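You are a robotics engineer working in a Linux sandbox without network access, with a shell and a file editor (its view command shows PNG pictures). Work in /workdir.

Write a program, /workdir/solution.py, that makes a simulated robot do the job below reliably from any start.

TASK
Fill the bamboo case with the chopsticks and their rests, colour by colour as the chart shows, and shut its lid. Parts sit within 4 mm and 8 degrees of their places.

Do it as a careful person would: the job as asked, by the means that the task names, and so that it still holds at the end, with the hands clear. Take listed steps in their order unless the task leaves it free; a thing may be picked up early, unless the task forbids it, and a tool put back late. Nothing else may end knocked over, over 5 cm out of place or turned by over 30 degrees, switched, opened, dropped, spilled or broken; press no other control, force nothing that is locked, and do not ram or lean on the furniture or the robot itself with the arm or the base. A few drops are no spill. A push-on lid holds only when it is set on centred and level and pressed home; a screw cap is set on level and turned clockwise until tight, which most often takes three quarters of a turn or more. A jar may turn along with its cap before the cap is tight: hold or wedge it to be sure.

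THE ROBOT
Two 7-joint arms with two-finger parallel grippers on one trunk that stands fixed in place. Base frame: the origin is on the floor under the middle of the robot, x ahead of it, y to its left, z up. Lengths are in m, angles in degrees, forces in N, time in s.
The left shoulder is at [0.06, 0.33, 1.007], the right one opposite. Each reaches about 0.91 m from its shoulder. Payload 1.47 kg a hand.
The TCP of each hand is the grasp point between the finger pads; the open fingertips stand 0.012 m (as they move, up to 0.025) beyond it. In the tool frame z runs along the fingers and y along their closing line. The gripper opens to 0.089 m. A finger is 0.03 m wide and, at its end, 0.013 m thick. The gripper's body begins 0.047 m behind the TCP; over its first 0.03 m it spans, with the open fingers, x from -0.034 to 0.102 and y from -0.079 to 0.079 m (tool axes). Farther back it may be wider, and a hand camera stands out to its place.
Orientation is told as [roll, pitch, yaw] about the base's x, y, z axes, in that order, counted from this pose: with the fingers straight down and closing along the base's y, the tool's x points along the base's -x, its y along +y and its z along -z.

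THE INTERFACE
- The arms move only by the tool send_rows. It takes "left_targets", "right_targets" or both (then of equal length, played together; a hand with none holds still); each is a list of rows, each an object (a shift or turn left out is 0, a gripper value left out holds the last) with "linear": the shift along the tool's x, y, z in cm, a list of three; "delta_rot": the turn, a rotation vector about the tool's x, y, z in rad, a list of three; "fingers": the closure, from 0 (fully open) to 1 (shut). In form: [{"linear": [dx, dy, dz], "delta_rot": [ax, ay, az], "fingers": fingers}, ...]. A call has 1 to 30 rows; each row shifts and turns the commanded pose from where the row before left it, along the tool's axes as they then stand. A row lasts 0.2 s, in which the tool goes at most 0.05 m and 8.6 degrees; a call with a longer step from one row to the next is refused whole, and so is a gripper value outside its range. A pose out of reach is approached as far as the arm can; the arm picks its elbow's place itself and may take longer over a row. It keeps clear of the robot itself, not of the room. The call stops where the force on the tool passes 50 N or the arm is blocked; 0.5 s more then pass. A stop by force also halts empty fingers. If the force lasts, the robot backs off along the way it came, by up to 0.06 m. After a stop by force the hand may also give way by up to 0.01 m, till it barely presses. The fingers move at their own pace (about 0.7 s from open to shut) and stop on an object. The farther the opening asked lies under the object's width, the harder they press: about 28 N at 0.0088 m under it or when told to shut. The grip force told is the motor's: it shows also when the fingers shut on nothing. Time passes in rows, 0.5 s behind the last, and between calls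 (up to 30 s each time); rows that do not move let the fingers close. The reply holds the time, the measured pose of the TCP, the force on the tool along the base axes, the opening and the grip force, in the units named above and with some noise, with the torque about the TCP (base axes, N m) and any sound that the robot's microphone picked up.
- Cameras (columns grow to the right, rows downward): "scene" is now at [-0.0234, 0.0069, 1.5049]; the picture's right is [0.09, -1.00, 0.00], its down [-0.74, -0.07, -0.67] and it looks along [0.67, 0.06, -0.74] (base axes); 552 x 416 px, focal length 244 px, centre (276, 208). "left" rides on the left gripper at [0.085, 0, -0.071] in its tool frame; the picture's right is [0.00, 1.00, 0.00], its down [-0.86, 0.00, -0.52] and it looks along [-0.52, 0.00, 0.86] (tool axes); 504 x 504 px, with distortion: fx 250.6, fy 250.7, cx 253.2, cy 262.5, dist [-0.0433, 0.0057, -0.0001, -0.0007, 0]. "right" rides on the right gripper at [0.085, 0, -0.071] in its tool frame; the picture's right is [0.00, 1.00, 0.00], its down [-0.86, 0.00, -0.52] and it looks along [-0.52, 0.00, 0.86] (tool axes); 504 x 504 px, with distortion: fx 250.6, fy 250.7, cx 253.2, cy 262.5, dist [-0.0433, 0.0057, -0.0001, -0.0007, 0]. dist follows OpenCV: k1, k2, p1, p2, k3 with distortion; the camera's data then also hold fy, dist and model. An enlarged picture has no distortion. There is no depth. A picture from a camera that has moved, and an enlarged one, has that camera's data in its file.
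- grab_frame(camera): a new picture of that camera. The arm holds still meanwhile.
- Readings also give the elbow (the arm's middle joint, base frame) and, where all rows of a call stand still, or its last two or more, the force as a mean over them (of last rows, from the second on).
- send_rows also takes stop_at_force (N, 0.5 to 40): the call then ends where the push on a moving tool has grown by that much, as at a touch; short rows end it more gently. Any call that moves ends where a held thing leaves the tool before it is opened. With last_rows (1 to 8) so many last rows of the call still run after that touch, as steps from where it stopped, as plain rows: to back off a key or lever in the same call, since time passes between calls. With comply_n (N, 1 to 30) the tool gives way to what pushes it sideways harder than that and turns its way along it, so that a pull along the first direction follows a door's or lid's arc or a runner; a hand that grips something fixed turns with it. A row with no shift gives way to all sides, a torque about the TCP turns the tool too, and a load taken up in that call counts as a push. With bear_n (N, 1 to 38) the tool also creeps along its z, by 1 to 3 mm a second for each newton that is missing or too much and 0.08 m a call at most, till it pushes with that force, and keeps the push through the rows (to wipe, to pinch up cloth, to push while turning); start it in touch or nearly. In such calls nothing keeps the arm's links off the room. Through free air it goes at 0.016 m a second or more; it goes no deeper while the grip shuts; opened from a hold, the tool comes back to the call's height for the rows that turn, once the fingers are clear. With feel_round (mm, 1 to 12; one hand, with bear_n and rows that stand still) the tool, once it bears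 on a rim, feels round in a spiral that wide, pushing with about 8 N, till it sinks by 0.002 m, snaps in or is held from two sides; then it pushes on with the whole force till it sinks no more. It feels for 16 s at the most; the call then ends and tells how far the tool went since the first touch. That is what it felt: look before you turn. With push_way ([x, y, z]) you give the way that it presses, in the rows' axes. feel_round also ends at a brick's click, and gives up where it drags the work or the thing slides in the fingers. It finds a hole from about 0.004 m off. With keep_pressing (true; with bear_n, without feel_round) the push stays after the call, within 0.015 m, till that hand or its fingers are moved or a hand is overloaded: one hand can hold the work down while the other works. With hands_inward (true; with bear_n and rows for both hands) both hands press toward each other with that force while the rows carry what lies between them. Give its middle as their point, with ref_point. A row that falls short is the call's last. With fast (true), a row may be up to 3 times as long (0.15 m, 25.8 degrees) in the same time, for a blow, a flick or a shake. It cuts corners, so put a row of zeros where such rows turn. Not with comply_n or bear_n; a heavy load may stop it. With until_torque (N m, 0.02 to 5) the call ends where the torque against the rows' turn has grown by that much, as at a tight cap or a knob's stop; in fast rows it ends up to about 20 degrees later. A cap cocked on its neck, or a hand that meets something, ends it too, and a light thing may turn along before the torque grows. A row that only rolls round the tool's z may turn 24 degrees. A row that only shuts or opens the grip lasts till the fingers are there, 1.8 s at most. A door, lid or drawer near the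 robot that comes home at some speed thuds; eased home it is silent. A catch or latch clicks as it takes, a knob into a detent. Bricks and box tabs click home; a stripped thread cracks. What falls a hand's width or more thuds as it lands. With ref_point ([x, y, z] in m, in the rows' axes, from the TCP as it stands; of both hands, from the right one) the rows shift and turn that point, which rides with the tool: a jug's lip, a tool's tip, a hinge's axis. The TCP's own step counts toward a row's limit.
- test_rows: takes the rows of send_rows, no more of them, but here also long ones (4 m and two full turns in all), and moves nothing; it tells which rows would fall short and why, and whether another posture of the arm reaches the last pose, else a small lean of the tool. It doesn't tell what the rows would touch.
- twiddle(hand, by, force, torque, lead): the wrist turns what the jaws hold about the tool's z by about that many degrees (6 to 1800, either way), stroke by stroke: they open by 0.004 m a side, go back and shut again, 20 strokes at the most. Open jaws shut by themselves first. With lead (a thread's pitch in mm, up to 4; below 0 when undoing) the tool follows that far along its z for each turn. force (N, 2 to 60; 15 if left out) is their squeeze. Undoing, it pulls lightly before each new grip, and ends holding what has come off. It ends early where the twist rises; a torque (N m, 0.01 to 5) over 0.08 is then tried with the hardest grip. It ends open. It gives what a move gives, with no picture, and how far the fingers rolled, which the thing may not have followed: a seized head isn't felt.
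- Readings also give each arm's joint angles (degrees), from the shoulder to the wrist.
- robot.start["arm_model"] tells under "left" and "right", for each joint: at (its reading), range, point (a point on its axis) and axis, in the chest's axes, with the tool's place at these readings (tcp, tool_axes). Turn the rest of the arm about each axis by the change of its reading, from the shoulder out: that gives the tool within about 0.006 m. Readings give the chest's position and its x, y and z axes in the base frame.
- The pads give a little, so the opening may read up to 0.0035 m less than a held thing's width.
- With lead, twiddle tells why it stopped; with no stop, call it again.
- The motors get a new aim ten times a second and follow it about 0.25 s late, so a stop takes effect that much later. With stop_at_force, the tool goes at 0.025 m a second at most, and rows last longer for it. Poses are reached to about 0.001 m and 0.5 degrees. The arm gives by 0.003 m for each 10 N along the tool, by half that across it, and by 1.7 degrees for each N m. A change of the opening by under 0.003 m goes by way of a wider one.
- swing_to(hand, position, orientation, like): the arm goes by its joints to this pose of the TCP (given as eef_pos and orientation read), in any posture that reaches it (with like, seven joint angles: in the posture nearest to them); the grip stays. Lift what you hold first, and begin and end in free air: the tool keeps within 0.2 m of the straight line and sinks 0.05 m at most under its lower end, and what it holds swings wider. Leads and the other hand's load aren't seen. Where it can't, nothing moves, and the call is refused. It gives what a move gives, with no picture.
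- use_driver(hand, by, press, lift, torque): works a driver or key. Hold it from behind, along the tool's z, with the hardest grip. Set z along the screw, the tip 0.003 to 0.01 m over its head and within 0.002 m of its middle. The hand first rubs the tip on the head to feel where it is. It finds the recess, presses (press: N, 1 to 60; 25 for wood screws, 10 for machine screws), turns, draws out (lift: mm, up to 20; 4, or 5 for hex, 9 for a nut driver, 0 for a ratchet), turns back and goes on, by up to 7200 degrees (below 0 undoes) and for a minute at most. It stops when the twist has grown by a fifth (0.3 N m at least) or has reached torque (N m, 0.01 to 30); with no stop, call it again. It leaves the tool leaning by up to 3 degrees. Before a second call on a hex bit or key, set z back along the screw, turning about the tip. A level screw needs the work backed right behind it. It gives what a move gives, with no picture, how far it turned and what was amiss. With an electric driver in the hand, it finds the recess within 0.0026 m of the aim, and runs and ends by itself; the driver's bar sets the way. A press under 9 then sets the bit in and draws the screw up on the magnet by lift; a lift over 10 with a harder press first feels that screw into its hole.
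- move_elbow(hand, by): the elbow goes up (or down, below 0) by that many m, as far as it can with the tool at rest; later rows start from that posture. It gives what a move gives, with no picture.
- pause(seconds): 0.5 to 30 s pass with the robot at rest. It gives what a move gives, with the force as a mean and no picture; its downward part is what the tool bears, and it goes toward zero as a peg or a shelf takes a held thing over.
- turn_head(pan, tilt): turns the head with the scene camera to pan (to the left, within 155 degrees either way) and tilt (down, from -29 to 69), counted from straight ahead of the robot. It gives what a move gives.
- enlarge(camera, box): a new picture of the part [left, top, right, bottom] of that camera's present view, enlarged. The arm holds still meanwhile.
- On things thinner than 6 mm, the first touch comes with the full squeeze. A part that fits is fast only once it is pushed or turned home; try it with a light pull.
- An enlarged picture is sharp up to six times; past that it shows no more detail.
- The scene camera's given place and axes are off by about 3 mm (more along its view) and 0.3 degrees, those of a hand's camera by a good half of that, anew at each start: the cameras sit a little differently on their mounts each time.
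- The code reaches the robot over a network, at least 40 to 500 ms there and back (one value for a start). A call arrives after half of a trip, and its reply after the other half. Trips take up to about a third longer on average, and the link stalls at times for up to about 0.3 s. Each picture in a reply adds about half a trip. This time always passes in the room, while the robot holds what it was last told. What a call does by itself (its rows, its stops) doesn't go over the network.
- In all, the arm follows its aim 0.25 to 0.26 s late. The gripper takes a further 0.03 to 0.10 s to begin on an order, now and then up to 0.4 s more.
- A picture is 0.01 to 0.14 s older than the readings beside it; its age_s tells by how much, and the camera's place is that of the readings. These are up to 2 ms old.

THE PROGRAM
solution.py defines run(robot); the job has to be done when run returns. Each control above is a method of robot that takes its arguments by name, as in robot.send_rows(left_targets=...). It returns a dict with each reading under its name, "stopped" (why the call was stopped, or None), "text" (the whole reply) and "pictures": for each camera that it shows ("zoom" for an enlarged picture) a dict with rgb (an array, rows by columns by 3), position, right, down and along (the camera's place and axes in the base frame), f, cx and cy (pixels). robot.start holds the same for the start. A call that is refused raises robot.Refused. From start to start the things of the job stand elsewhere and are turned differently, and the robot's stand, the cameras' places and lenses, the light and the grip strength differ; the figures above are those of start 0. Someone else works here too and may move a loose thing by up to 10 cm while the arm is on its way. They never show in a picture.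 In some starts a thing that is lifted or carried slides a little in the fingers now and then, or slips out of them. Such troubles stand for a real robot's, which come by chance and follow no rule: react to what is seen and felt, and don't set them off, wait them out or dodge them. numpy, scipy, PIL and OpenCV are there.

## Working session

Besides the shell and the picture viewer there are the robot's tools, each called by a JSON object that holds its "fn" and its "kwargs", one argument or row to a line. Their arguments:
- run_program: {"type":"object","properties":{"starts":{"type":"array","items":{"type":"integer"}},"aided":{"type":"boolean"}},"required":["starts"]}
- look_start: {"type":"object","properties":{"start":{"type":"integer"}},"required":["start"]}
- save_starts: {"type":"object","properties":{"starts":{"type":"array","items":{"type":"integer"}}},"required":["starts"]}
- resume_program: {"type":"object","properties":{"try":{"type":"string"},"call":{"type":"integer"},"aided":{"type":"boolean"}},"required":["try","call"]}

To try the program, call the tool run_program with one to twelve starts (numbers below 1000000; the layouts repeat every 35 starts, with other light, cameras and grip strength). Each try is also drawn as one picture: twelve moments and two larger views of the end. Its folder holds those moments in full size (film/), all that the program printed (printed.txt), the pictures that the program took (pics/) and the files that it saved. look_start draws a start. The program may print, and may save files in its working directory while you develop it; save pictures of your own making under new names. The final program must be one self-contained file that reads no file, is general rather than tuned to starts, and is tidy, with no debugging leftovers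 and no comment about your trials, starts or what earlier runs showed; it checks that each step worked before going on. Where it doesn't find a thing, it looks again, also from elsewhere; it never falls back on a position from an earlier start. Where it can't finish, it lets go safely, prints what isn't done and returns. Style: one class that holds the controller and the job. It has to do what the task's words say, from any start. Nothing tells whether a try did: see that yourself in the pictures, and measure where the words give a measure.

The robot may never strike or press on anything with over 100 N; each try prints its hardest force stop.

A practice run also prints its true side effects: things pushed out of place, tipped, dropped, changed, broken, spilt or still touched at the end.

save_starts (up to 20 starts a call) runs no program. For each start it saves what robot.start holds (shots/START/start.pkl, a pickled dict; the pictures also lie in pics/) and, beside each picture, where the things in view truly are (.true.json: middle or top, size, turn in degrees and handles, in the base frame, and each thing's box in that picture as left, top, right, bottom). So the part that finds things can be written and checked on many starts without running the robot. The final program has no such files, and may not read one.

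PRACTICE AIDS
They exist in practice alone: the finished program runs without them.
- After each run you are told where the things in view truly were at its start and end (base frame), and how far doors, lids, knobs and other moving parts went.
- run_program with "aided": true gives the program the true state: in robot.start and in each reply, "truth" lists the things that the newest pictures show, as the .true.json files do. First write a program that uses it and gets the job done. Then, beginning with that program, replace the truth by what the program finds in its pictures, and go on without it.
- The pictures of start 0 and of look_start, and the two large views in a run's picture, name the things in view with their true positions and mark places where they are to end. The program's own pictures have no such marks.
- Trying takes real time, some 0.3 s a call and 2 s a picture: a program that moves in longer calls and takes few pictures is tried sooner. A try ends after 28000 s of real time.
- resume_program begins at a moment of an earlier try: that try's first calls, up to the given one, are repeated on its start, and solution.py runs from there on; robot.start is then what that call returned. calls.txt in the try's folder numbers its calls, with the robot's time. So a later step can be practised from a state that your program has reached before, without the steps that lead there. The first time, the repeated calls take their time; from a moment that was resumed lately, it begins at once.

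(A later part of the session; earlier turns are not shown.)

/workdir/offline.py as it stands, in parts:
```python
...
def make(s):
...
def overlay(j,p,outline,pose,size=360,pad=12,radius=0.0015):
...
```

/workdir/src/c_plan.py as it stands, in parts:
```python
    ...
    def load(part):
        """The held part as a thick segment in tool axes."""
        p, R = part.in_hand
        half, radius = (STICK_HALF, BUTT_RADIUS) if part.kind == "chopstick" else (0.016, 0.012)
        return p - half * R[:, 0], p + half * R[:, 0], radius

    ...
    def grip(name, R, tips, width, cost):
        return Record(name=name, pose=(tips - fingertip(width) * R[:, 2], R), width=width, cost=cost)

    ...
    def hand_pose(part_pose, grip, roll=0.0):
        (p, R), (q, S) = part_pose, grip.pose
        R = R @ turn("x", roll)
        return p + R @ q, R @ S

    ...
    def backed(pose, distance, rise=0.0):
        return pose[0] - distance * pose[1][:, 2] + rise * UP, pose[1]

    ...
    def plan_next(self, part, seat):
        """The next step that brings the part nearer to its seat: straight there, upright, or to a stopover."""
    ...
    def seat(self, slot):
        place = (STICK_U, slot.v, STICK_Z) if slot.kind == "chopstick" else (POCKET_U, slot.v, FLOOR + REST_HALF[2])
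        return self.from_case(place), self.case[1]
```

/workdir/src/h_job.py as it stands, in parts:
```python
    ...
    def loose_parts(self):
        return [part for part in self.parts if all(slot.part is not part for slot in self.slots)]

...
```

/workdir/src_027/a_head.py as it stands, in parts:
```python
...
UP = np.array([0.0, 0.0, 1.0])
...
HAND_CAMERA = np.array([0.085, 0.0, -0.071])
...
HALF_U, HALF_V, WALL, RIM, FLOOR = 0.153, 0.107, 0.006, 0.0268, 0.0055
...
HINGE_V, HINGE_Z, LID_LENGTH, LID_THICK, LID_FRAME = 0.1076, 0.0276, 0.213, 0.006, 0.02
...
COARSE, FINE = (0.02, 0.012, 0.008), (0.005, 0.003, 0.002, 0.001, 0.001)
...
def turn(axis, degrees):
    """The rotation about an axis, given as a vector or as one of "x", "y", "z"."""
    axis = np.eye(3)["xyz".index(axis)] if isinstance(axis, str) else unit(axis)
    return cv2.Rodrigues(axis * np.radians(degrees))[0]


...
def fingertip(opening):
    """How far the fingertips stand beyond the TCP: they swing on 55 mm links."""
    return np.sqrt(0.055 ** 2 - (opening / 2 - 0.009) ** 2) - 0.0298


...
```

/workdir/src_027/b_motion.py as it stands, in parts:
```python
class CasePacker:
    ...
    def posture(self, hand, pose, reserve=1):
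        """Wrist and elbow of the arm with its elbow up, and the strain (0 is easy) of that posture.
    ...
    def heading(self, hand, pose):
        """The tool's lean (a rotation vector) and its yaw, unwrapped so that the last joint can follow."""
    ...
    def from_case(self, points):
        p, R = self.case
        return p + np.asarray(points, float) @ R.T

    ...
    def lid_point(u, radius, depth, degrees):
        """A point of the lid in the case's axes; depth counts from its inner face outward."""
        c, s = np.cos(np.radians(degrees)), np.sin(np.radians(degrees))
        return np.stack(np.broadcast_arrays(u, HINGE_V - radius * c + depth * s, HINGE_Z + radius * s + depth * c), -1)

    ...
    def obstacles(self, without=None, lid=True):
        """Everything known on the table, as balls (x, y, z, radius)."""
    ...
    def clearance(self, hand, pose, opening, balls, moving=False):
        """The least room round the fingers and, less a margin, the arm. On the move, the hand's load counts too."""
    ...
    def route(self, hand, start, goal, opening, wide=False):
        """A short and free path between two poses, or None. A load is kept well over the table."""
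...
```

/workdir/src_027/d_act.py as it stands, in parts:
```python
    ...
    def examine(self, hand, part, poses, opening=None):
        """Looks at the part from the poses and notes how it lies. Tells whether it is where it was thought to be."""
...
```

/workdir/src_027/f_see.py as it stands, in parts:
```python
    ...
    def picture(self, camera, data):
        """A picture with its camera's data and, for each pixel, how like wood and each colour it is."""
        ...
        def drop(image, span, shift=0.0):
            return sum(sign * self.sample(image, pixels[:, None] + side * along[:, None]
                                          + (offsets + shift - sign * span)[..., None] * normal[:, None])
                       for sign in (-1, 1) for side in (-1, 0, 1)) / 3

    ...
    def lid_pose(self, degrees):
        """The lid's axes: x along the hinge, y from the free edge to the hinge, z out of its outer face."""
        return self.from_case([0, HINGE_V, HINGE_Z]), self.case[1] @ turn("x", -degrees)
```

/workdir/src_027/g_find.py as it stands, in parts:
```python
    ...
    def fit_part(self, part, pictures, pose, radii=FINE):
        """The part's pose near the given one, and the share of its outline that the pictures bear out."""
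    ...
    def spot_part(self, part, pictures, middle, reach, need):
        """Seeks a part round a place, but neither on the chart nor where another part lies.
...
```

```bash
cd /workdir && cat > trail.py <<'EOF'
import sys,glob,json,numpy as np
run=sys.argv[1]; a,b=map(float,sys.argv[2:4])
C=[(int(l.split()[0]),float(l.split()[1]),l.split()[3]) for l in open(f'runs/{run}/calls.txt')]
F=[f for f in sorted(glob.glob(f'runs/{run}/pics/*.json'),key=lambda f:int(f.split('/')[-1].split('_')[0])) if '/000_' not in f and 'true' not in f]
out=[];k=0;sw=0
for n,t,name in C:
    sw+=name=='swing_to'
    if name in('grab_frame','enlarge'):
        f=F[k];k+=1;d=json.load(open(f))
        if a<=t<=b and f.split('_')[-1][0] in 'lr': out.append('%s%s@%d%s(%d,%d,%d)'%('|'*sw,f.split('/')[-1].split('_')[0],t,f.split('_')[-1][0],*(100*np.array(d['position']))))
        sw=0
print(' '.join(out))
EOF
python trail.py 027_start2014 0 3000
```

```text
|019@38l(42,14,95) 022@42l(54,43,95) 026@47l(54,26,102) 030@54l(42,38,95) ||041@73r(54,26,102) 044@77r(42,38,95) 048@81r(47,20,100) 051@85r(37,26,95) 055@92r(52,-2,103) 059@93r(52,-12,102) ||068@107l(52,51,103) 071@109l(45,58,102) |079@149r(40,-4,96) 082@151r(35,1,95) |091@177l(55,50,93) 094@179l(51,55,89) 104@194l(60,20,87) 114@205l(60,22,88) 117@207l(56,17,93) 122@225l(64,-12,91) 125@227l(68,-5,89) 134@242l(60,23,87) 144@253l(59,25,88) 147@255l(56,20,93) 152@268l(28,-7,88) 155@270l(33,-9,86) 164@286l(53,21,85) 173@294l(53,20,87) 176@296l(47,19,89) |184@312l(61,25,92) 187@314l(61,32,89) 196@326l(75,21,87) 204@334l(75,22,89) 207@336l(74,28,91) 211@342l(70,53,92) 215@344l(70,48,89) 223@358l(41,16,87) 233@369l(41,16,89) 236@371l(40,21,92) 241@385l(62,-15,92) 244@387l(66,-9,89) 252@401l(56,26,87) 262@412l(56,28,88) 265@414l(52,23,93) 269@420l(49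,68,91) 272@422l(42,68,89) 281@435l(74,24,87) 289@443l(75,24,89) 292@445l(76,18,92) 297@451l(71,50,92) 300@453l(70,56,89) 308@468l(40,20,87) 318@478l(40,19,90) 321@480l(39,25,93) 326@490l(47,22,93) 329@494l(47,14,91) 332@499l(47,34,88) |340@511l(54,21,93) 343@513l(57,26,89) 351@523l(57,24,88) 361@534l(57,24,89) 364@536l(52,29,92) 368@549l(64,-12,92) 371@550l(68,-6,90) 380@565l(58,30,86) 389@576l(58,32,88) 392@578l(54,28,93) 397@589l(31,-7,91) 401@591l(33,-13,89) |413@617l(51,-13,91) 416@619l(49,-7,89) |423@637l(52,-9,93) 426@639l(51,-3,90) 435@655l(72,27,89) 443@664l(71,27,91) 446@666l(70,33,93) 450@671l(68,38,92) 453@673l(68,44,89) 461@687l(42,24,87) 471@699l(42,23,89) 474@701l(41,29,93) 479@718l(64,-9,91) 482@720l(68,-3,89) |506@759l(54,26,99) 509@761l(62,26,98) 512@763l(60,18,99) 515@765l(54,24,100) 518@778l(55,-4,96) ||526@795r(64,-1,90) 529@797r(64,-1,90) 532@798r(64,-1,90) |540@825l(49,-4,91) 543@827l(53,-2,87) |551@859l(66,-7,88) 554@861l(70,0,89) |561@879r(64,-1,90) 565@880r(64,-1,90) 568@882r(64,-1,90) |575@905l(64,-8,89) 578@907l(67,-1,91) |586@927r(64,-1,91) 589@928r(64,-1,90) 592@930r(64,-1,90) |599@953l(46,-5,90) 602@955l(50,-2,88) |612@990l(49,-4,89) 615@992l(53,-2,86) |628@1033l(66,-7,88) 631@1035l(70,0,89) |643@1062r(64,-1,90) 646@1064r(64,-1,90) 649@1066r(64,-1,90) |656@1087l(64,-8,89) 660@1089l(67,-1,90) |667@1107r(64,-1,90) 670@1109r(64,-1,90) 673@1111r(64,-1,90) |681@1138l(49,-4,90) 684@1140l(53,-2,88) |692@1172l(66,-7,88) 695@1174l(69,0,89) |707@1200r(64,-1,90) 710@1202r(64,-1,90) 713@1203r(64,-1,90) |722@1230l(46,-5,90) 725@1232l(50,-2,88) |734@1269l(48,-4,90) 737@1271l(53,-2,86) |750@1309l(66,-7,88) 753@1311l(70,0,89) 763@1333l(52,54,91) 766@1335l(47,58,89) 775@1347l(73,31,87) 783@1356l(73,31,89) 786@1358l(74,25,92) 790@1371l(67,-9,89) 793@1373l(70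,-2,89) 797@1383l(55,-3,96) 800@1385l(50,-5,96) ||808@1409r(54,-13,99) 811@1411r(47,-6,100) |819@1452l(70,56,92) 822@1454l(71,50,89) 830@1469l(39,26,87) 839@1480l(39,25,89) 842@1482l(38,30,93) |849@1501r(25,-6,88) 852@1503r(27,-1,85) 867@1521r(26,0,85) 870@1523r(25,7,88) |877@1541l(23,7,85) 880@1543l(24,1,83) 894@1561l(24,0,83) 897@1563l(23,6,86) |904@1582l(25,7,87) 907@1584l(26,0,85) 916@1598l(53,30,84) 924@1607l(51,29,86) 927@1609l(49,35,89) 931@1616l(63,35,95) 934@1618l(62,28,96) 937@1620l(48,25,96) 940@1622l(53,30,95) |947@1639r(65,-1,90) 950@1640r(64,-1,90) 953@1642r(64,-1,90) |960@1665l(63,-2,92) 963@1666l(68,0,89) |977@1693r(65,-1,91) 980@1695r(65,-1,91) 983@1697r(59,-4,91) |990@1718l(54,-3,96) ||997@1736r(64,-1,90) 1000@1738r(64,-1,90) 1003@1740r(64,-1,90) |1010@1759r(63,-8,89) 1013@1761r(67,-2,91) 1017@1767r(64,-1,90) 1020@1768r(64,-1,90) 1023@1770r(64,-1,90) 1027@1801r(64,-9,99) 1030@1803r(58,-2,100) 1033@1808r(64,-1,90) 1036@1810r(64,-1,90) 1039@1811r(64,-1,90) |1046@1830r(61,-9,90) 1049@1832r(65,-2,91) 1053@1837r(64,-1,90) 1056@1839r(64,-1,90) 1059@1840r(64,-1,90) |1066@1864l(63,-3,91) 1069@1866l(68,0,89) |1082@1893r(64,-1,91) 1086@1894r(65,-1,91) 1089@1897r(59,-4,91) |1096@1929r(68,-7,88) 1099@1931r(71,0,89) 1113@1950r(68,-3,91) 1116@1952r(63,-9,93) ||1124@1975l(66,-12,91) 1127@1977l(70,-6,89) 1135@1992l(60,33,87) 1145@2002l(60,35,89) 1148@2004l(57,29,93) |1155@2024l(65,-6,86) 1158@2026l(68,0,87) |1171@2061l(65,-5,90) 1174@2063l(68,0,87) |1186@2099l(65,-5,90) 1190@2101l(68,0,87) |1203@2137l(65,-5,90) 1206@2139l(68,0,87) |1219@2174l(65,-6,86) 1222@2176l(68,0,87) |1234@2210l(65,-5,86) 1238@2212l(68,0,87) |1251@2248l(65,-5,85) 1254@2250l(68,0,87) |1266@2284l(65,-5,86) 1269@2286l(68,0,87) |1281@2320l(65,-5,85) 1284@2322l(68,0,87) |1298@2357l(65,-6,86) 1301@2359l(68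,0,87) |1315@2399l(45,-7,91) 1318@2401l(50,-4,87) |1332@2439l(43,-7,91) 1335@2441l(47,-5,87) 1351@2467l(73,53,88) 1354@2469l(73,59,91) 1358@2474l(57,22,95) 1361@2476l(62,28,96) 1364@2479l(48,25,96) 1367@2481l(53,31,95) ||1375@2503l(50,50,93) 1378@2505l(47,55,89) 1386@2519l(62,35,88) 1395@2529l(62,36,90) 1398@2531l(59,30,93) 1402@2537l(47,31,92) 1405@2542l(47,19,87) 1408@2548l(47,43,87) 1411@2558l(46,36,94) 1414@2560l(41,30,96) 1417@2563l(45,31,92) 1420@2568l(45,19,87) 1423@2574l(45,43,87) 1426@2578l(70,27,95) 1429@2580l(63,28,96) 1432@2583l(42,20,95) 1435@2585l(48,25,96)
```

```bash
cd /workdir && cat > pm.py <<'EOF'
import sys,glob,cv2,numpy as np
run=sys.argv[1]; o=[]
for n in sys.argv[2:]:
    f=glob.glob(f'runs/{run}/pics/{int(n):03d}_*.png')[0]; im=cv2.resize(cv2.imread(f),(400,400),interpolation=cv2.INTER_AREA); cv2.putText(im,f.split('/')[-1][:-4],(4,16),0,0.6,(0,255,255),2); o.append(im)
while len(o)%4: o.append(o[0]*0)
cv2.imwrite('m.png',np.vstack([np.hstack(o[i:i+4]) for i in range(0,len(o),4)]))
EOF
python pm.py 027_start2014 371 479 482 518 526 543 554 1099 1113 1158 1318 1335; grep -n "" runs/027_start2014/calls.txt | awk '$2>712 && $2<756 {printf "%s %s; ",$2,$4}'
```

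```text
715.1 send_rows; 717.0 send_rows; 718.1 send_rows; 718.3 grab_frame; 718.6 test_rows; 720.3 send_rows; 720.5 grab_frame; 722.0 send_rows; 723.3 send_rows; 725.2 send_rows; 726.2 send_rows; 728.7 send_rows; 731.9 test_rows; 735.4 send_rows; 736.6 send_rows; 738.1 send_rows; 740.0 send_rows; 745.6 send_rows; 745.8 test_rows; 750.5 send_rows; 750.6 grab_frame; 750.9 enlarge; 751.2 enlarge; 751.6 enlarge; 751.9 enlarge; 754.6 swing_to; 754.8 test_rows; 
```

View /workdir/m.png

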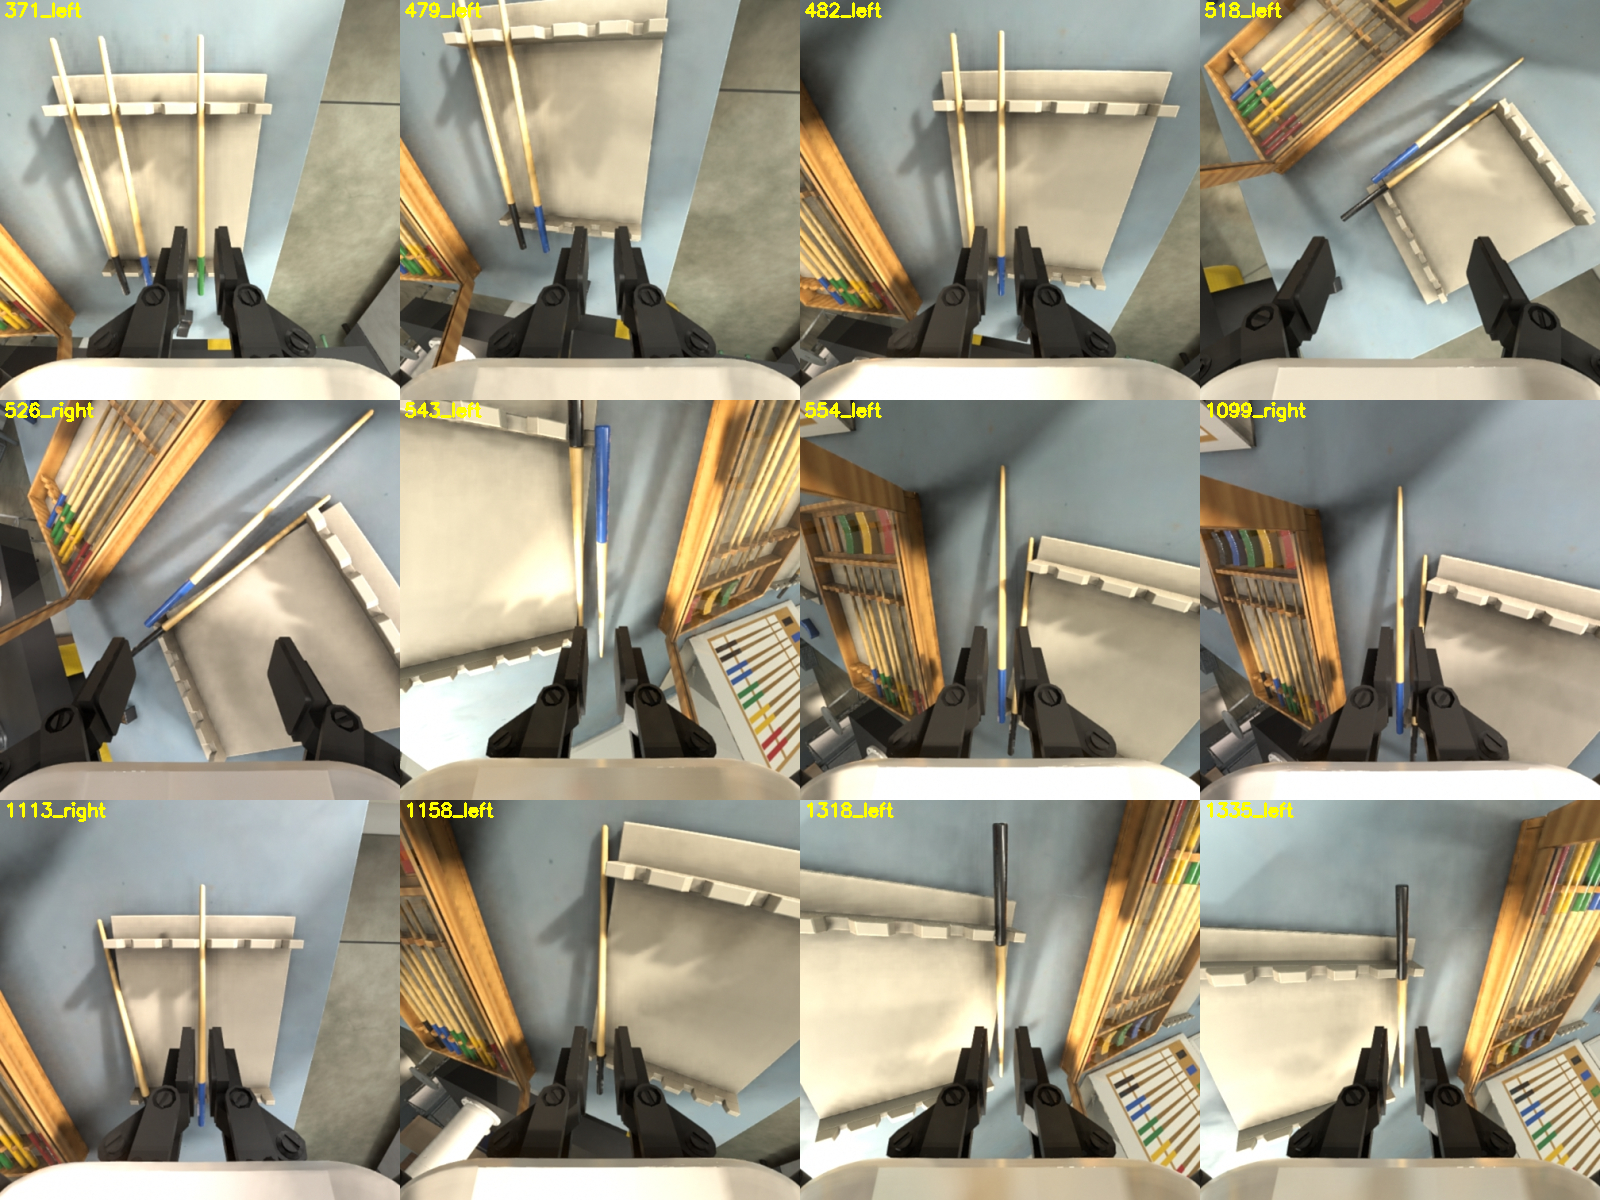

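```bash
cd /workdir && cp solution.py sol_027.py && awk '$2>726 && $2<741' runs/027_start2014/calls.txt; cat > solution.py <<'EOF'
def run(robot):
    print(robot.start["text"])
    robot.grab_frame(camera="scene")
    robot.enlarge(camera="scene", box=[280, 90, 460, 226])
    robot.grab_frame(camera="left")
    robot.grab_frame(camera="right")
EOF
```

```text
443 726.2 s send_rows
444 728.7 s send_rows
445 731.9 s test_rows
446 735.4 s send_rows
447 736.6 s send_rows
448 738.1 s send_rows
449 740.0 s send_rows
```

{"fn": "resume_program", "kwargs": {
  "try": "027_start2014",
  "call": 446,
  "aided": true
}}

```text
start 2014: the program ran to its end; ended at 737 s after 4 calls; force stops 0; side effects: stick blue b is still touched; picture: runs/028_start2014/film.png
truly, at the start (base frame, m): bamboo case middle [0.545, 0.247, 0.753], turned -171.0 degrees; red chopstick rest middle [0.397, 0.007, 0.748], turned -30.0 degrees; red chopstick middle [0.6, 0.533, 0.758], turned 0.0 degrees; red chopstick middle [0.6, -0.035, 0.758], turned 180.0 degrees; yellow chopstick rest middle [0.428, 0.598, 0.748], turned -91.0 degrees; yellow chopstick middle [0.6, 0.477, 0.758], turned 0.0 degrees; yellow chopstick middle [0.6, -0.091, 0.758], turned 180.0 degrees; green chopstick rest middle [0.415, -0.106, 0.748], turned -161.0 degrees; green chopstick middle [0.6, 0.561, 0.758], turned 0.0 degrees; green chopstick middle [0.6, -0.063, 0.758], turned 180.0 degrees; blue chopstick rest middle [0.424, 0.507, 0.748], turned -127.0 degrees; blue chopstick middle [0.6, 0.449, 0.758], turned 0.0 degrees; blue chopstick middle [0.6, -0.007, 0.758], turned 180.0 degrees; black chopstick rest middle [0.407, -0.04, 0.748], turned -12.0 degrees; black chopstick middle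 [0.6, 0.505, 0.758], turned 0.0 degrees; black chopstick middle [0.6, 0.021, 0.758], turned 180.0 degrees
truly, at the end (base frame, m): bamboo case middle [0.545, 0.246, 0.753], turned -171.0 degrees; red chopstick rest middle [0.674, 0.19, 0.753], turned 9.0 degrees; red chopstick middle [0.526, 0.158, 0.758], turned -171.0 degrees; red chopstick middle [0.523, 0.172, 0.758], turned -171.0 degrees; yellow chopstick rest middle [0.667, 0.228, 0.753], turned -171.0 degrees; yellow chopstick middle [0.519, 0.196, 0.758], turned -171.0 degrees; yellow chopstick middle [0.516, 0.21, 0.758], turned -171.0 degrees; green chopstick rest middle [0.415, -0.106, 0.748], turned -159.0 degrees; green chopstick middle [0.512, 0.233, 0.758], turned -171.0 degrees; green chopstick middle [0.51, 0.247, 0.758], turned -171.0 degrees; blue chopstick rest middle [0.424, 0.507, 0.748], turned -127.0 degrees; blue chopstick middle [0.507, 0.269, 0.758], turned -171.0 degrees; blue chopstick middle [0.507, 0.285, 0.791], turned -171.0 degrees; black chopstick rest middle [0.407, -0.04, 0.748], turned -12.0 degrees; black chopstick middle [0.6, 0.505, 0.758], turned 0.0 degrees; black chopstick middle [0.6, 0.021, 0.758], turned 180.0 degrees
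clock: 735.3
left_eef_pos: [0.5045, 0.2929, 0.8114]
left_orientation: [21.1, -0.2, -170.9]
left_contact_force: [0.2, -0.3, -0.1]
left_ft_torque: [0.04, 0.03, 0.03]
left_grip_width: 0.0064
left_finger_force: 27.6
left_joint angles: [-58.0, 17.6, 55.6, 135.9, 12.2, 32.8, -4.9]
left_elbow: [0.1574, 0.4054, 1.2785]
right_eef_pos: [0.3306, -0.557, 1.0463]
right_orientation: [0.0, 0.1, 179.9]
right_contact_force: [-0.3, 0.7, -0.5]
right_ft_torque: [0.02, -0.02, 0.01]
right_grip_width: 0.0801
right_finger_force: 0.1
right_joint angles: [1.4, -30.3, -32.6, 127.2, -16.0, 79.4, -24.4]
right_elbow: [-0.0515, -0.3589, 1.2795]
left joints allow a turn about the tool's z of: [220.0, -190.0]
chest position: [0.0001, -0.0001, 1.007]
chest axes: [[1.0, 0.0, 0.0], [0.0, 1.0, 0.0], [0.0, 0.0, 1.0]]
head pan, tilt: [30.5, 57.9]
```

```bash
cd /workdir && cp sol_027.py solution.py && tail -12 runs/028_start2014/calls.txt; ls runs/028_start2014/film; cat > t_b.py <<'EOF'
from offline import *
j=make(2014)
for k,sl in enumerate(j.slots[:10]):
    if sl.kind=='rest' and sl.colour=='green': continue
    c=[p for p in j.loose_parts() if (p.kind,p.colour)==(sl.kind,sl.colour)]
    p=max(c,key=lambda p:p.pose[0][1]); sl.part=p; p.pose=j.seat(sl)
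sl=j.slots[10]; part=[p for p in j.loose_parts() if (p.kind,p.colour)==(sl.kind,sl.colour)][0]
plan=j.plan_next(part,j.seat(sl)); print(plan.hand,plan.grip.name,plan.pick,plan.drop.roll,plan.cost)
hand=plan.hand; p,R=j.hand_pose(part.pose,plan.grip,plan.pick.roll)
part.in_hand=R.T@(part.pose[0]-p),R.T@part.pose[1]@turn('x',plan.pick.roll); j.held[hand]=part
start=j.backed(j.backed((p,R),0,0.012),0.04)
q,S=j.hand_pose(plan.drop.pose,plan.grip,plan.drop.roll); goal=q+0.03*UP,S
t0=time.time(); path=j.route(hand,start,goal,plan.grip.width); print(time.time()-t0,len(path))
balls=j.obstacles(without=part)
for pose in [start]+path:
    a=j.posture(hand,pose,0)
    print(np.round(1000*pose[0]),np.round(np.degrees(j.heading(hand,pose)[0])),round(j.heading(hand,pose)[1]),'%.1f'%(1000*j.clearance(hand,pose,plan.grip.width,balls,True)),np.round(1000*a.wrist),np.round(1000*a.elbow))
print(j.lid_pose(120)[0],j.from_case(j.lid_point(np.array([-HALF_U,HALF_U]),LID_LENGTH,0,120)))
EOF
python t_b.py
```

```text
439 717.7 s grab_frame
440 719.2 s send_rows
441 720.5 s send_rows
442 722.4 s send_rows
443 723.5 s send_rows
444 726.0 s send_rows
445 729.0 s test_rows
446 735.3 s send_rows
447 735.5 s grab_frame
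448 735.8 s enlarge
449 736.1 s grab_frame
450 736.4 s grab_frame
00_0s.png
01_31s.png
02_66s.png
03_93s.png
04_147s.png
05_191s.png
06_258s.png
07_320s.png
08_400s.png
09_498s.png
10_653s.png
11_737s.png
left (0, 0.0) namespace(roll=-10, opening=0.01599090909090909, cost=0.25) 21 3.0049827160493825
2.0610928535461426 27
[600. -18. 830.] [10. -0.  0.] 180 7.6 [ 541.  -13. 1081.] [ 264.  184. 1168.]
[602. -31. 847.] [10. -0.  0.] 180 17.9 [ 543.  -26. 1098.] [ 265.  179. 1161.]
[604. -44. 863.] [10. -0.  0.] 180 28.1 [ 545.  -39. 1115.] [ 267.  172. 1151.]
[606. -57. 880.] [10. -0.  0.] 180 38.4 [ 548.  -52. 1131.] [ 271.  164. 1136.]
[604. -44. 900.] [10. -0.  0.] 180 24.2 [ 545.  -40. 1151.] [ 266.  173. 1155.]
[602. -31. 920.] [10. -0.  0.] 180 20.3 [ 542.  -28. 1171.] [ 260.  182. 1170.]
[600. -18. 940.] [10. -0.  0.] 180 10.7 [ 539.  -15. 1191.] [ 254.  190. 1184.]
[592.  -5. 957.] [ 6. -0.  0.] 181 18.4 [ 528.   14. 1207.] [ 237.  211. 1215.]
[583.   8. 975.] [ 2. -1.  0.] 182 7.2 [ 515.   42. 1222.] [ 219.  230. 1238.]
[575.  21. 992.] [-3. -1.  0.] 184 14.9 [ 503.   70. 1236.] [ 201.  248. 1256.]
[ 567.   34. 1010.] [-7. -2.  0.] 185 32.9 [ 491.   97. 1249.] [ 183.  264. 1270.]
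[570.  51. 992.] [-10.  -2.   0.] 186 18.9 [ 491.  123. 1227.] [ 177.  274. 1275.]
[574.  68. 975.] [-14.  -3.   0.] 187 12.6 [ 491.  147. 1206.] [ 174.  282. 1278.]
[578.  84. 957.] [-17.  -3.   0.] 188 17.3 [ 491.  171. 1185.] [ 174.  288. 1279.]
[581. 101. 940.] [-21.  -3.   0.] 189 22.2 [ 492.  193. 1164.] [ 176.  293. 1279.]
[570. 118. 937.] [-21.  -3.   0.] 189 36.7 [ 480.  207. 1162.] [ 165.  300. 1284.]
[559. 135. 933.] [-21.  -3.   0.] 189 51.3 [ 469.  222. 1159.] [ 154.  305. 1289.]
[548. 153. 930.] [-21.  -3.   0.] 189 65.9 [ 458.  237. 1157.] [ 143.  311. 1293.]
[535. 164. 926.] [-21.  -3.   0.] 189 75.5 [ 446.  247. 1153.] [ 132.  315. 1296.]
[523. 176. 921.] [-21.  -3.   0.] 189 85.0 [ 434.  256. 1150.] [ 121.  318. 1298.]
[520. 196. 918.] [-21.  -3.   0.] 189 101.0 [ 431.  273. 1148.] [ 118.  321. 1299.]
[517. 215. 914.] [-21.  -3.   0.] 189 120.1 [ 428.  289. 1145.] [ 115.  324. 1300.]
[515. 228. 897.] [-21.  -3.   0.] 189 122.4 [ 427.  299. 1129.] [ 120.  325. 1299.]
[513. 242. 879.] [-21.  -3.   0.] 189 93.1 [ 426.  308. 1113.] [ 127.  326. 1297.]
[510. 255. 861.] [-21.  -3.   0.] 189 71.7 [ 425.  318. 1097.] [ 135.  328. 1295.]
[508. 268. 845.] [-21.  -3.   0.] 189 55.0 [ 424.  327. 1082.] [ 144.  329. 1293.]
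[506. 282. 828.] [-21.  -3.   0.] 189 38.4 [ 424.  337. 1067.] [ 153.  332. 1290.]
[504. 295. 811.] [-21.  -3.   0.] 189 21.8 [ 424.  347. 1051.] [ 163.  335. 1286.]
[0.56 0.14 0.77] [[0.73 0.06 0.95]
 [0.43 0.01 0.95]]
```

```bash
cd /workdir && cat > t_b2.py <<'EOF'
from offline import *
def load(j,run,n,opening=0.016):
    f=glob.glob(f'runs/{run}/pics/{n:03d}_*.png')[0][:-4]; x=json.load(open(f+'.json')); x['rgb']=cv2.imread(f+'.png')[:,:,::-1]
    p=j.picture(f.split('_')[-1],x); R=p.axes@np.linalg.inv(np.array([[0,1,0],[-0.857,0,-0.515],[-0.515,0,0.857]]).T); p.hand=((p.eye-R@HAND_CAMERA,R),opening); return p
if __name__=='__main__':
    j=make(2014); j.far_edge=0.85
    for q in j.parts:
        if q.kind=='rest': j.vacated.append(q.pose[0])
        elif q.colour!='black': j.racked.append(q.pose)
    for k,sl in enumerate(j.slots[:12]):
        p=[p for p in j.loose_parts() if (p.kind,p.colour)==(sl.kind,sl.colour)][0]; sl.part=p; p.pose=j.seat(sl)
    sl=j.slots[12]; part=min([p for p in j.loose_parts() if p.kind=='chopstick'],key=lambda p:p.pose[0][1])
    P=[load(j,'027_start2014',n) for n in (1158,1155)]
    print(j.examine.__name__, j.spot_part(part,P,part.pose[0],0.1,0.5),part.pose)
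    for k in range(10):
        t0=time.time(); plan=j.plan_next(part,j.seat(sl)); t1=time.time()
        hand=plan.hand; p,R=j.hand_pose(part.pose,plan.grip,plan.pick.roll)
        part.in_hand=R.T@(part.pose[0]-p),R.T@part.pose[1]@turn('x',plan.pick.roll); j.held[hand]=part
        start=j.backed(j.backed((p,R),0,0.012),0.04)
        q,S=j.hand_pose(plan.drop.pose,plan.grip,plan.drop.roll); goal=q+0.03*UP,S
        path=j.route(hand,start,goal,plan.grip.width); balls=j.obstacles(without=part)
        print(plan.hand,plan.grip.name,plan.pick.roll,plan.drop.roll,'%.1f'%plan.cost,'%.1f %.1f s'%(t1-t0,time.time()-t1),path and len(path),'start room %.1f'%(1000*j.clearance(hand,start,plan.grip.width,balls,True)),path and min(j.clearance(hand,x,plan.grip.width,balls,True) for x in path))
        j.held[hand]=None; part.failures[hand,plan.grip.name]+=1
EOF
python t_b2.py; awk '$2>2020 && $2<2064 {printf "%s %s; ",$2,$4}' runs/027_start2014/calls.txt
```

```text
examine 0.8431372549019608 (array([0.58, 0.03, 0.75]), array([[-0.98,  0.15,  0.09],
       [-0.15, -0.99,  0.01],
       [ 0.09, -0.  ,  1.  ]]))
left (0, 0.025) -20 -21 2.3 2.5 1.7 s 29 start room 4.3 0.011710794933021768
left (0, 0.0) -20 -21 2.5 2.8 1.7 s 27 start room 5.3 0.005651031861073367
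left (180, 0.0) -20 -21 2.6 2.8 1.4 s 26 start room 4.2 0.010933235819793954
right (0, 0.025) -20 -21 2.6 2.8 0.8 s 23 start room 3.3 0.006725355465730589
left (180, 0.025) -20 -21 2.6 2.7 1.4 s 26 start room 3.3 0.010095535051162424
right (0, 0.0) -20 -21 2.8 2.8 0.7 s 23 start room 4.2 0.008203321789588103
left (0, 0.025) -20 -21 3.8 3.2 1.6 s 29 start room 4.3 0.011710794933021768
left (0, 0.0) -20 -21 4.0 3.6 1.7 s 27 start room 5.3 0.005651031861073367
left (180, 0.0) -20 -21 4.1 3.6 1.4 s 26 start room 4.2 0.010933235819793954
right (0, 0.025) -20 -21 4.1 3.6 0.8 s 23 start room 3.3 0.006725355465730589
2023.1 send_rows; 2024.2 send_rows; 2024.3 grab_frame; 2024.7 test_rows; 2026.2 send_rows; 2026.3 grab_frame; 2028.0 send_rows; 2029.3 send_rows; 2031.2 send_rows; 2032.2 send_rows; 2033.8 send_rows; 2035.6 send_rows; 2043.8 test_rows; 2050.5 send_rows; 2052.9 send_rows; 2054.6 swing_to; 2055.9 test_rows; 2061.8 send_rows; 2061.9 grab_frame; 2062.2 test_rows; 2063.7 send_rows; 2063.9 grab_frame; 
```

```bash
cd /workdir && cat > t_b3.py <<'EOF'
from t_b2 import *
j=make(2014); j.far_edge=0.85
part=min([p for p in j.parts if p.kind=='chopstick' and p.colour=='black'],key=lambda p:p.pose[0][1])
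np.set_printoptions(precision=4)
ims=[]
for a,b in (1155,1158),(1171,1174),(1186,1190),(1298,1301),(1315,1318),(1332,1335):
    P=[load(j,'027_start2014',n) for n in (b,a)]
    r=j.fit_part(part,P,part.pose,(0.007,)+FINE); s=j.spot_part(part,P,part.pose[0],0.1,0.5)
    p,R=P[0].hand[0]; tips=p+(0.05+fingertip(0.006))*R[:,2]
    print(a,'fit %.2f'%r.share,r.pose[0],r.pose[1][2,0].round(3),'spot %.2f'%s,part.pose[0],part.pose[1][2,0].round(3),'tips in stick axes',np.round(1000*(tips-part.pose[0])@part.pose[1],1),'tool z',R[:,2].round(2))
    ims+=[overlay(j,x,partial(j.part_outline,part),part.pose,400) for x in P]
cv2.imwrite('m.png',np.vstack([np.hstack(ims[:4]),np.hstack(ims[8:12])]))
part=min([p for p in j.parts if p.kind=='chopstick' and p.colour=='blue'],key=lambda p:p.pose[0][1]); part.shaken=True
j.parts=[part]
for ns in (543,540),(554,551),(578,575),(602,599),(526,529,532),(1099,1096),(1082,1086,1089):
    P=[load(j,'027_start2014',n) for n in ns]
    s=j.spot_part(part,P,np.array([0.6,0.02,0.76]),0.1,0.3)
    p,R=P[0].hand[0]; tips=p+(0.05+fingertip(0.006))*R[:,2]
    if s: print(ns,'spot %.2f'%s,part.pose[0],part.pose[1][2,0].round(3),'tips in stick axes',np.round(1000*(tips-part.pose[0])@part.pose[1],1),'tool z',R[:,2].round(2))
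EOF
python t_b3.py
```

```text
1155 fit 0.84 [0.5836 0.03   0.7533] 0.095 spot 0.84 [0.5836 0.03   0.7533] 0.095 tips in stick axes [ 3.4 -2.9 -6.4] tool z [-0.16  0.32 -0.93]
1171 fit 0.91 [0.5834 0.0309 0.7537] 0.091 spot 0.57 [0.5814 0.029  0.758 ] -0.0 tips in stick axes [  0.   -4.3 -10.2] tool z [-0.14  0.32 -0.94]
1186 fit 0.87 [0.5837 0.0308 0.7542] 0.086 spot 0.67 [0.5812 0.0289 0.758 ] -0.0 tips in stick axes [  0.3  -3.2 -10.8] tool z [-0.14  0.33 -0.93]
1298 fit 0.86 [0.5838 0.0338 0.7536] 0.094 spot 0.69 [0.5816 0.0315 0.758 ] -0.0 tips in stick axes [ 0.6 -2.3 -8.8] tool z [-0.16  0.32 -0.93]
1315 fit 0.81 [0.5814 0.032  0.758 ] -0.0 spot 0.81 [0.5814 0.032  0.758 ] 0.0 tips in stick axes [-1.7 -3.8 -7.1] tool z [-0.01  0.46 -0.89]
1332 fit 0.79 [0.5815 0.0319 0.758 ] 0.0 spot 0.79 [0.5815 0.0319 0.758 ] 0.0 tips in stick axes [24.1 -1.8 -5.3] tool z [-0.01  0.46 -0.89]
(543, 540) spot 0.81 [0.6298 0.0523 0.758 ] 0.0 tips in stick axes [-0.5  3.9  6.3] tool z [ 0.1   0.47 -0.88]
(554, 551) spot 1.00 [0.6307 0.0527 0.7564] 0.118 tips in stick axes [-6.3 -1.4  0.2] tool z [ 0.1   0.47 -0.88]
(578, 575) spot 0.97 [0.6301 0.0529 0.756 ] 0.114 tips in stick axes [24.5  1.4 10. ] tool z [ 0.1   0.47 -0.88]
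(602, 599) spot 0.78 [0.6298 0.0523 0.758 ] 0.0 tips in stick axes [24.3  3.2  8.2] tool z [ 0.1   0.47 -0.88]
(526, 529, 532) spot 0.90 [0.6343 0.0485 0.7688] 0.0 tips in stick axes [ 63.   16.8 -10.2] tool z [-0.15  0.63 -0.76]
(1099, 1096) spot 1.00 [0.6299 0.0548 0.757 ] 0.117 tips in stick axes [-20.3   0.6  -0.2] tool z [ 0.1   0.47 -0.88]
(1082, 1086, 1089) spot 0.80 [0.6284 0.0554 0.758 ] 0.0 tips in stick axes [55.5 29.8  9.7] tool z [-0.13  0.63 -0.76]
```

View /workdir/m.png

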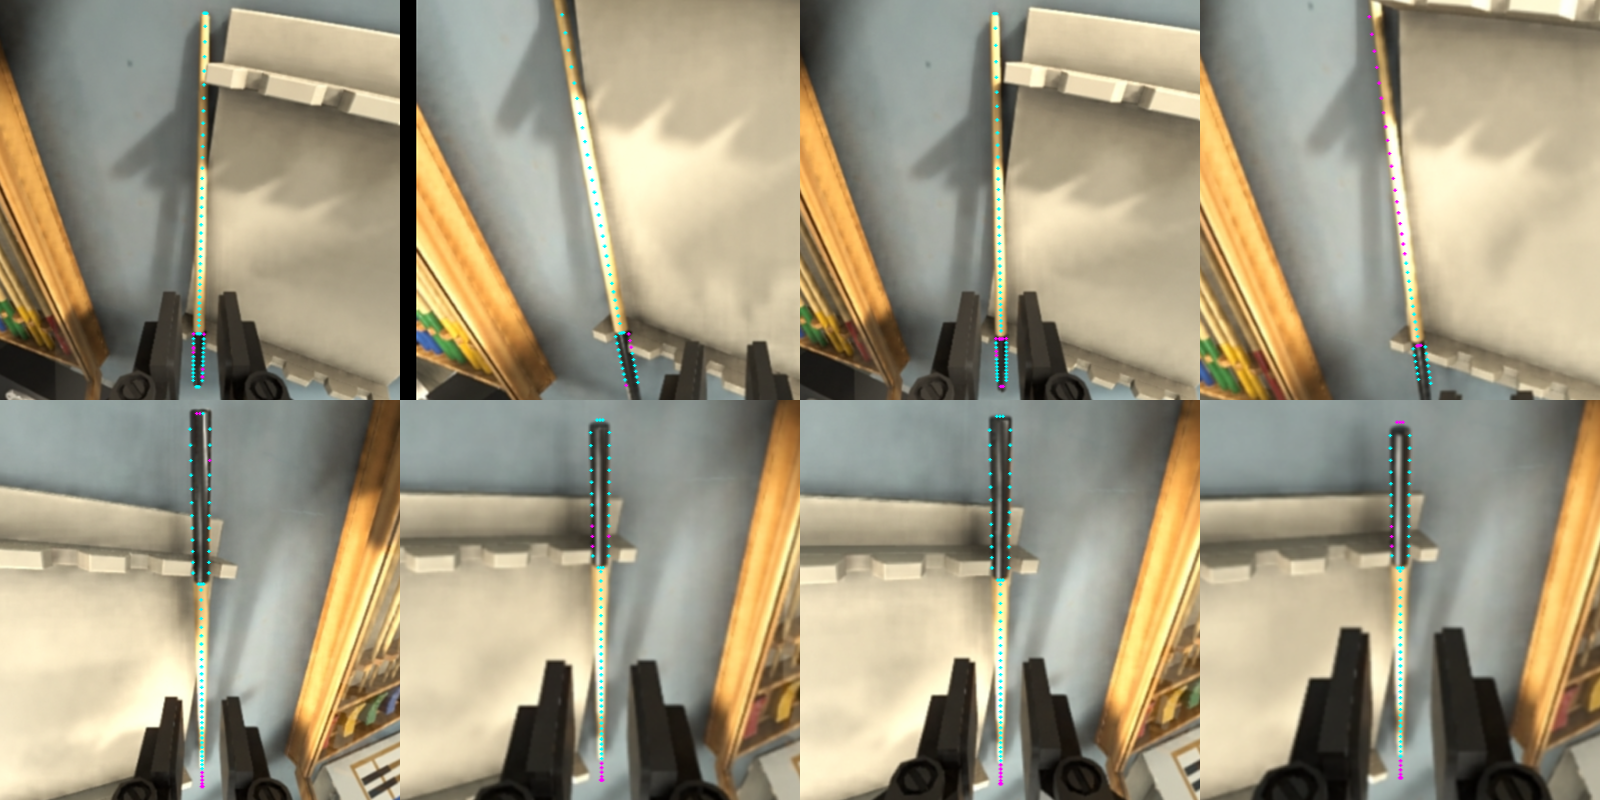

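```bash
cd /workdir && md5sum solution.py sol_027.py && wc -l src/*.py solution.py && ls | head -100
```

```text
e6b61e35cda5f4f2a868c7fe3bf6ea33  solution.py
e6b61e35cda5f4f2a868c7fe3bf6ea33  sol_027.py
   135 src/a_head.py
   393 src/b_motion.py
   206 src/c_plan.py
   205 src/d_act.py
   102 src/e_lid.py
   260 src/f_see.py
   273 src/g_find.py
   340 src/h_job.py
  1878 solution.py
  3792 total
dev_a.py
dev_b.py
dev_c.py
dev_d.py
dev_e.py
dev_f.py
dev_g.py
dev_head.py
drop_m.py
drops.py
ed.py
ends.py
ev.py
fin.py
fit28.pkl
lib0.py
m.png
m2.png
meas.py
meas2.py
meas3.py
meas4.py
mk.sh
mm.py
mont.py
o1.txt
o2.txt
off_lid.py
offline.py
pics
pm.py
rect.py
replay.py
runs
shots
sm.py
sol_027.py
sol_before_tidy.py
solution.py
src
src_017
src_019
src_022
src_023
src_025
src_027
src_pre_e3
st.py
start0
t1.py
t10.py
t11.py
t12.py
t13.py
t14.py
t15.py
t16.py
t17.py
t18.py
t2.py
t3.py
t4.py
t5.py
t6.py
t7.py
t8.py
t9.py
t_b.py
t_b2.py
t_b3.py
t_blk.py
t_cal.py
t_case.py
t_chart.py
t_clr.py
t_col.py
t_col2.py
t_div.py
t_drop.py
t_ex.py
t_gap.py
t_hov.py
t_lid.py
t_p.py
t_part.py
t_plan.py
t_rec.py
t_reg.py
t_res.py
t_settle.py
t_spot.py
t_sv.py
t_up.py
t_y.py
tab.py
tr.py
trail.py
wrap.py
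```

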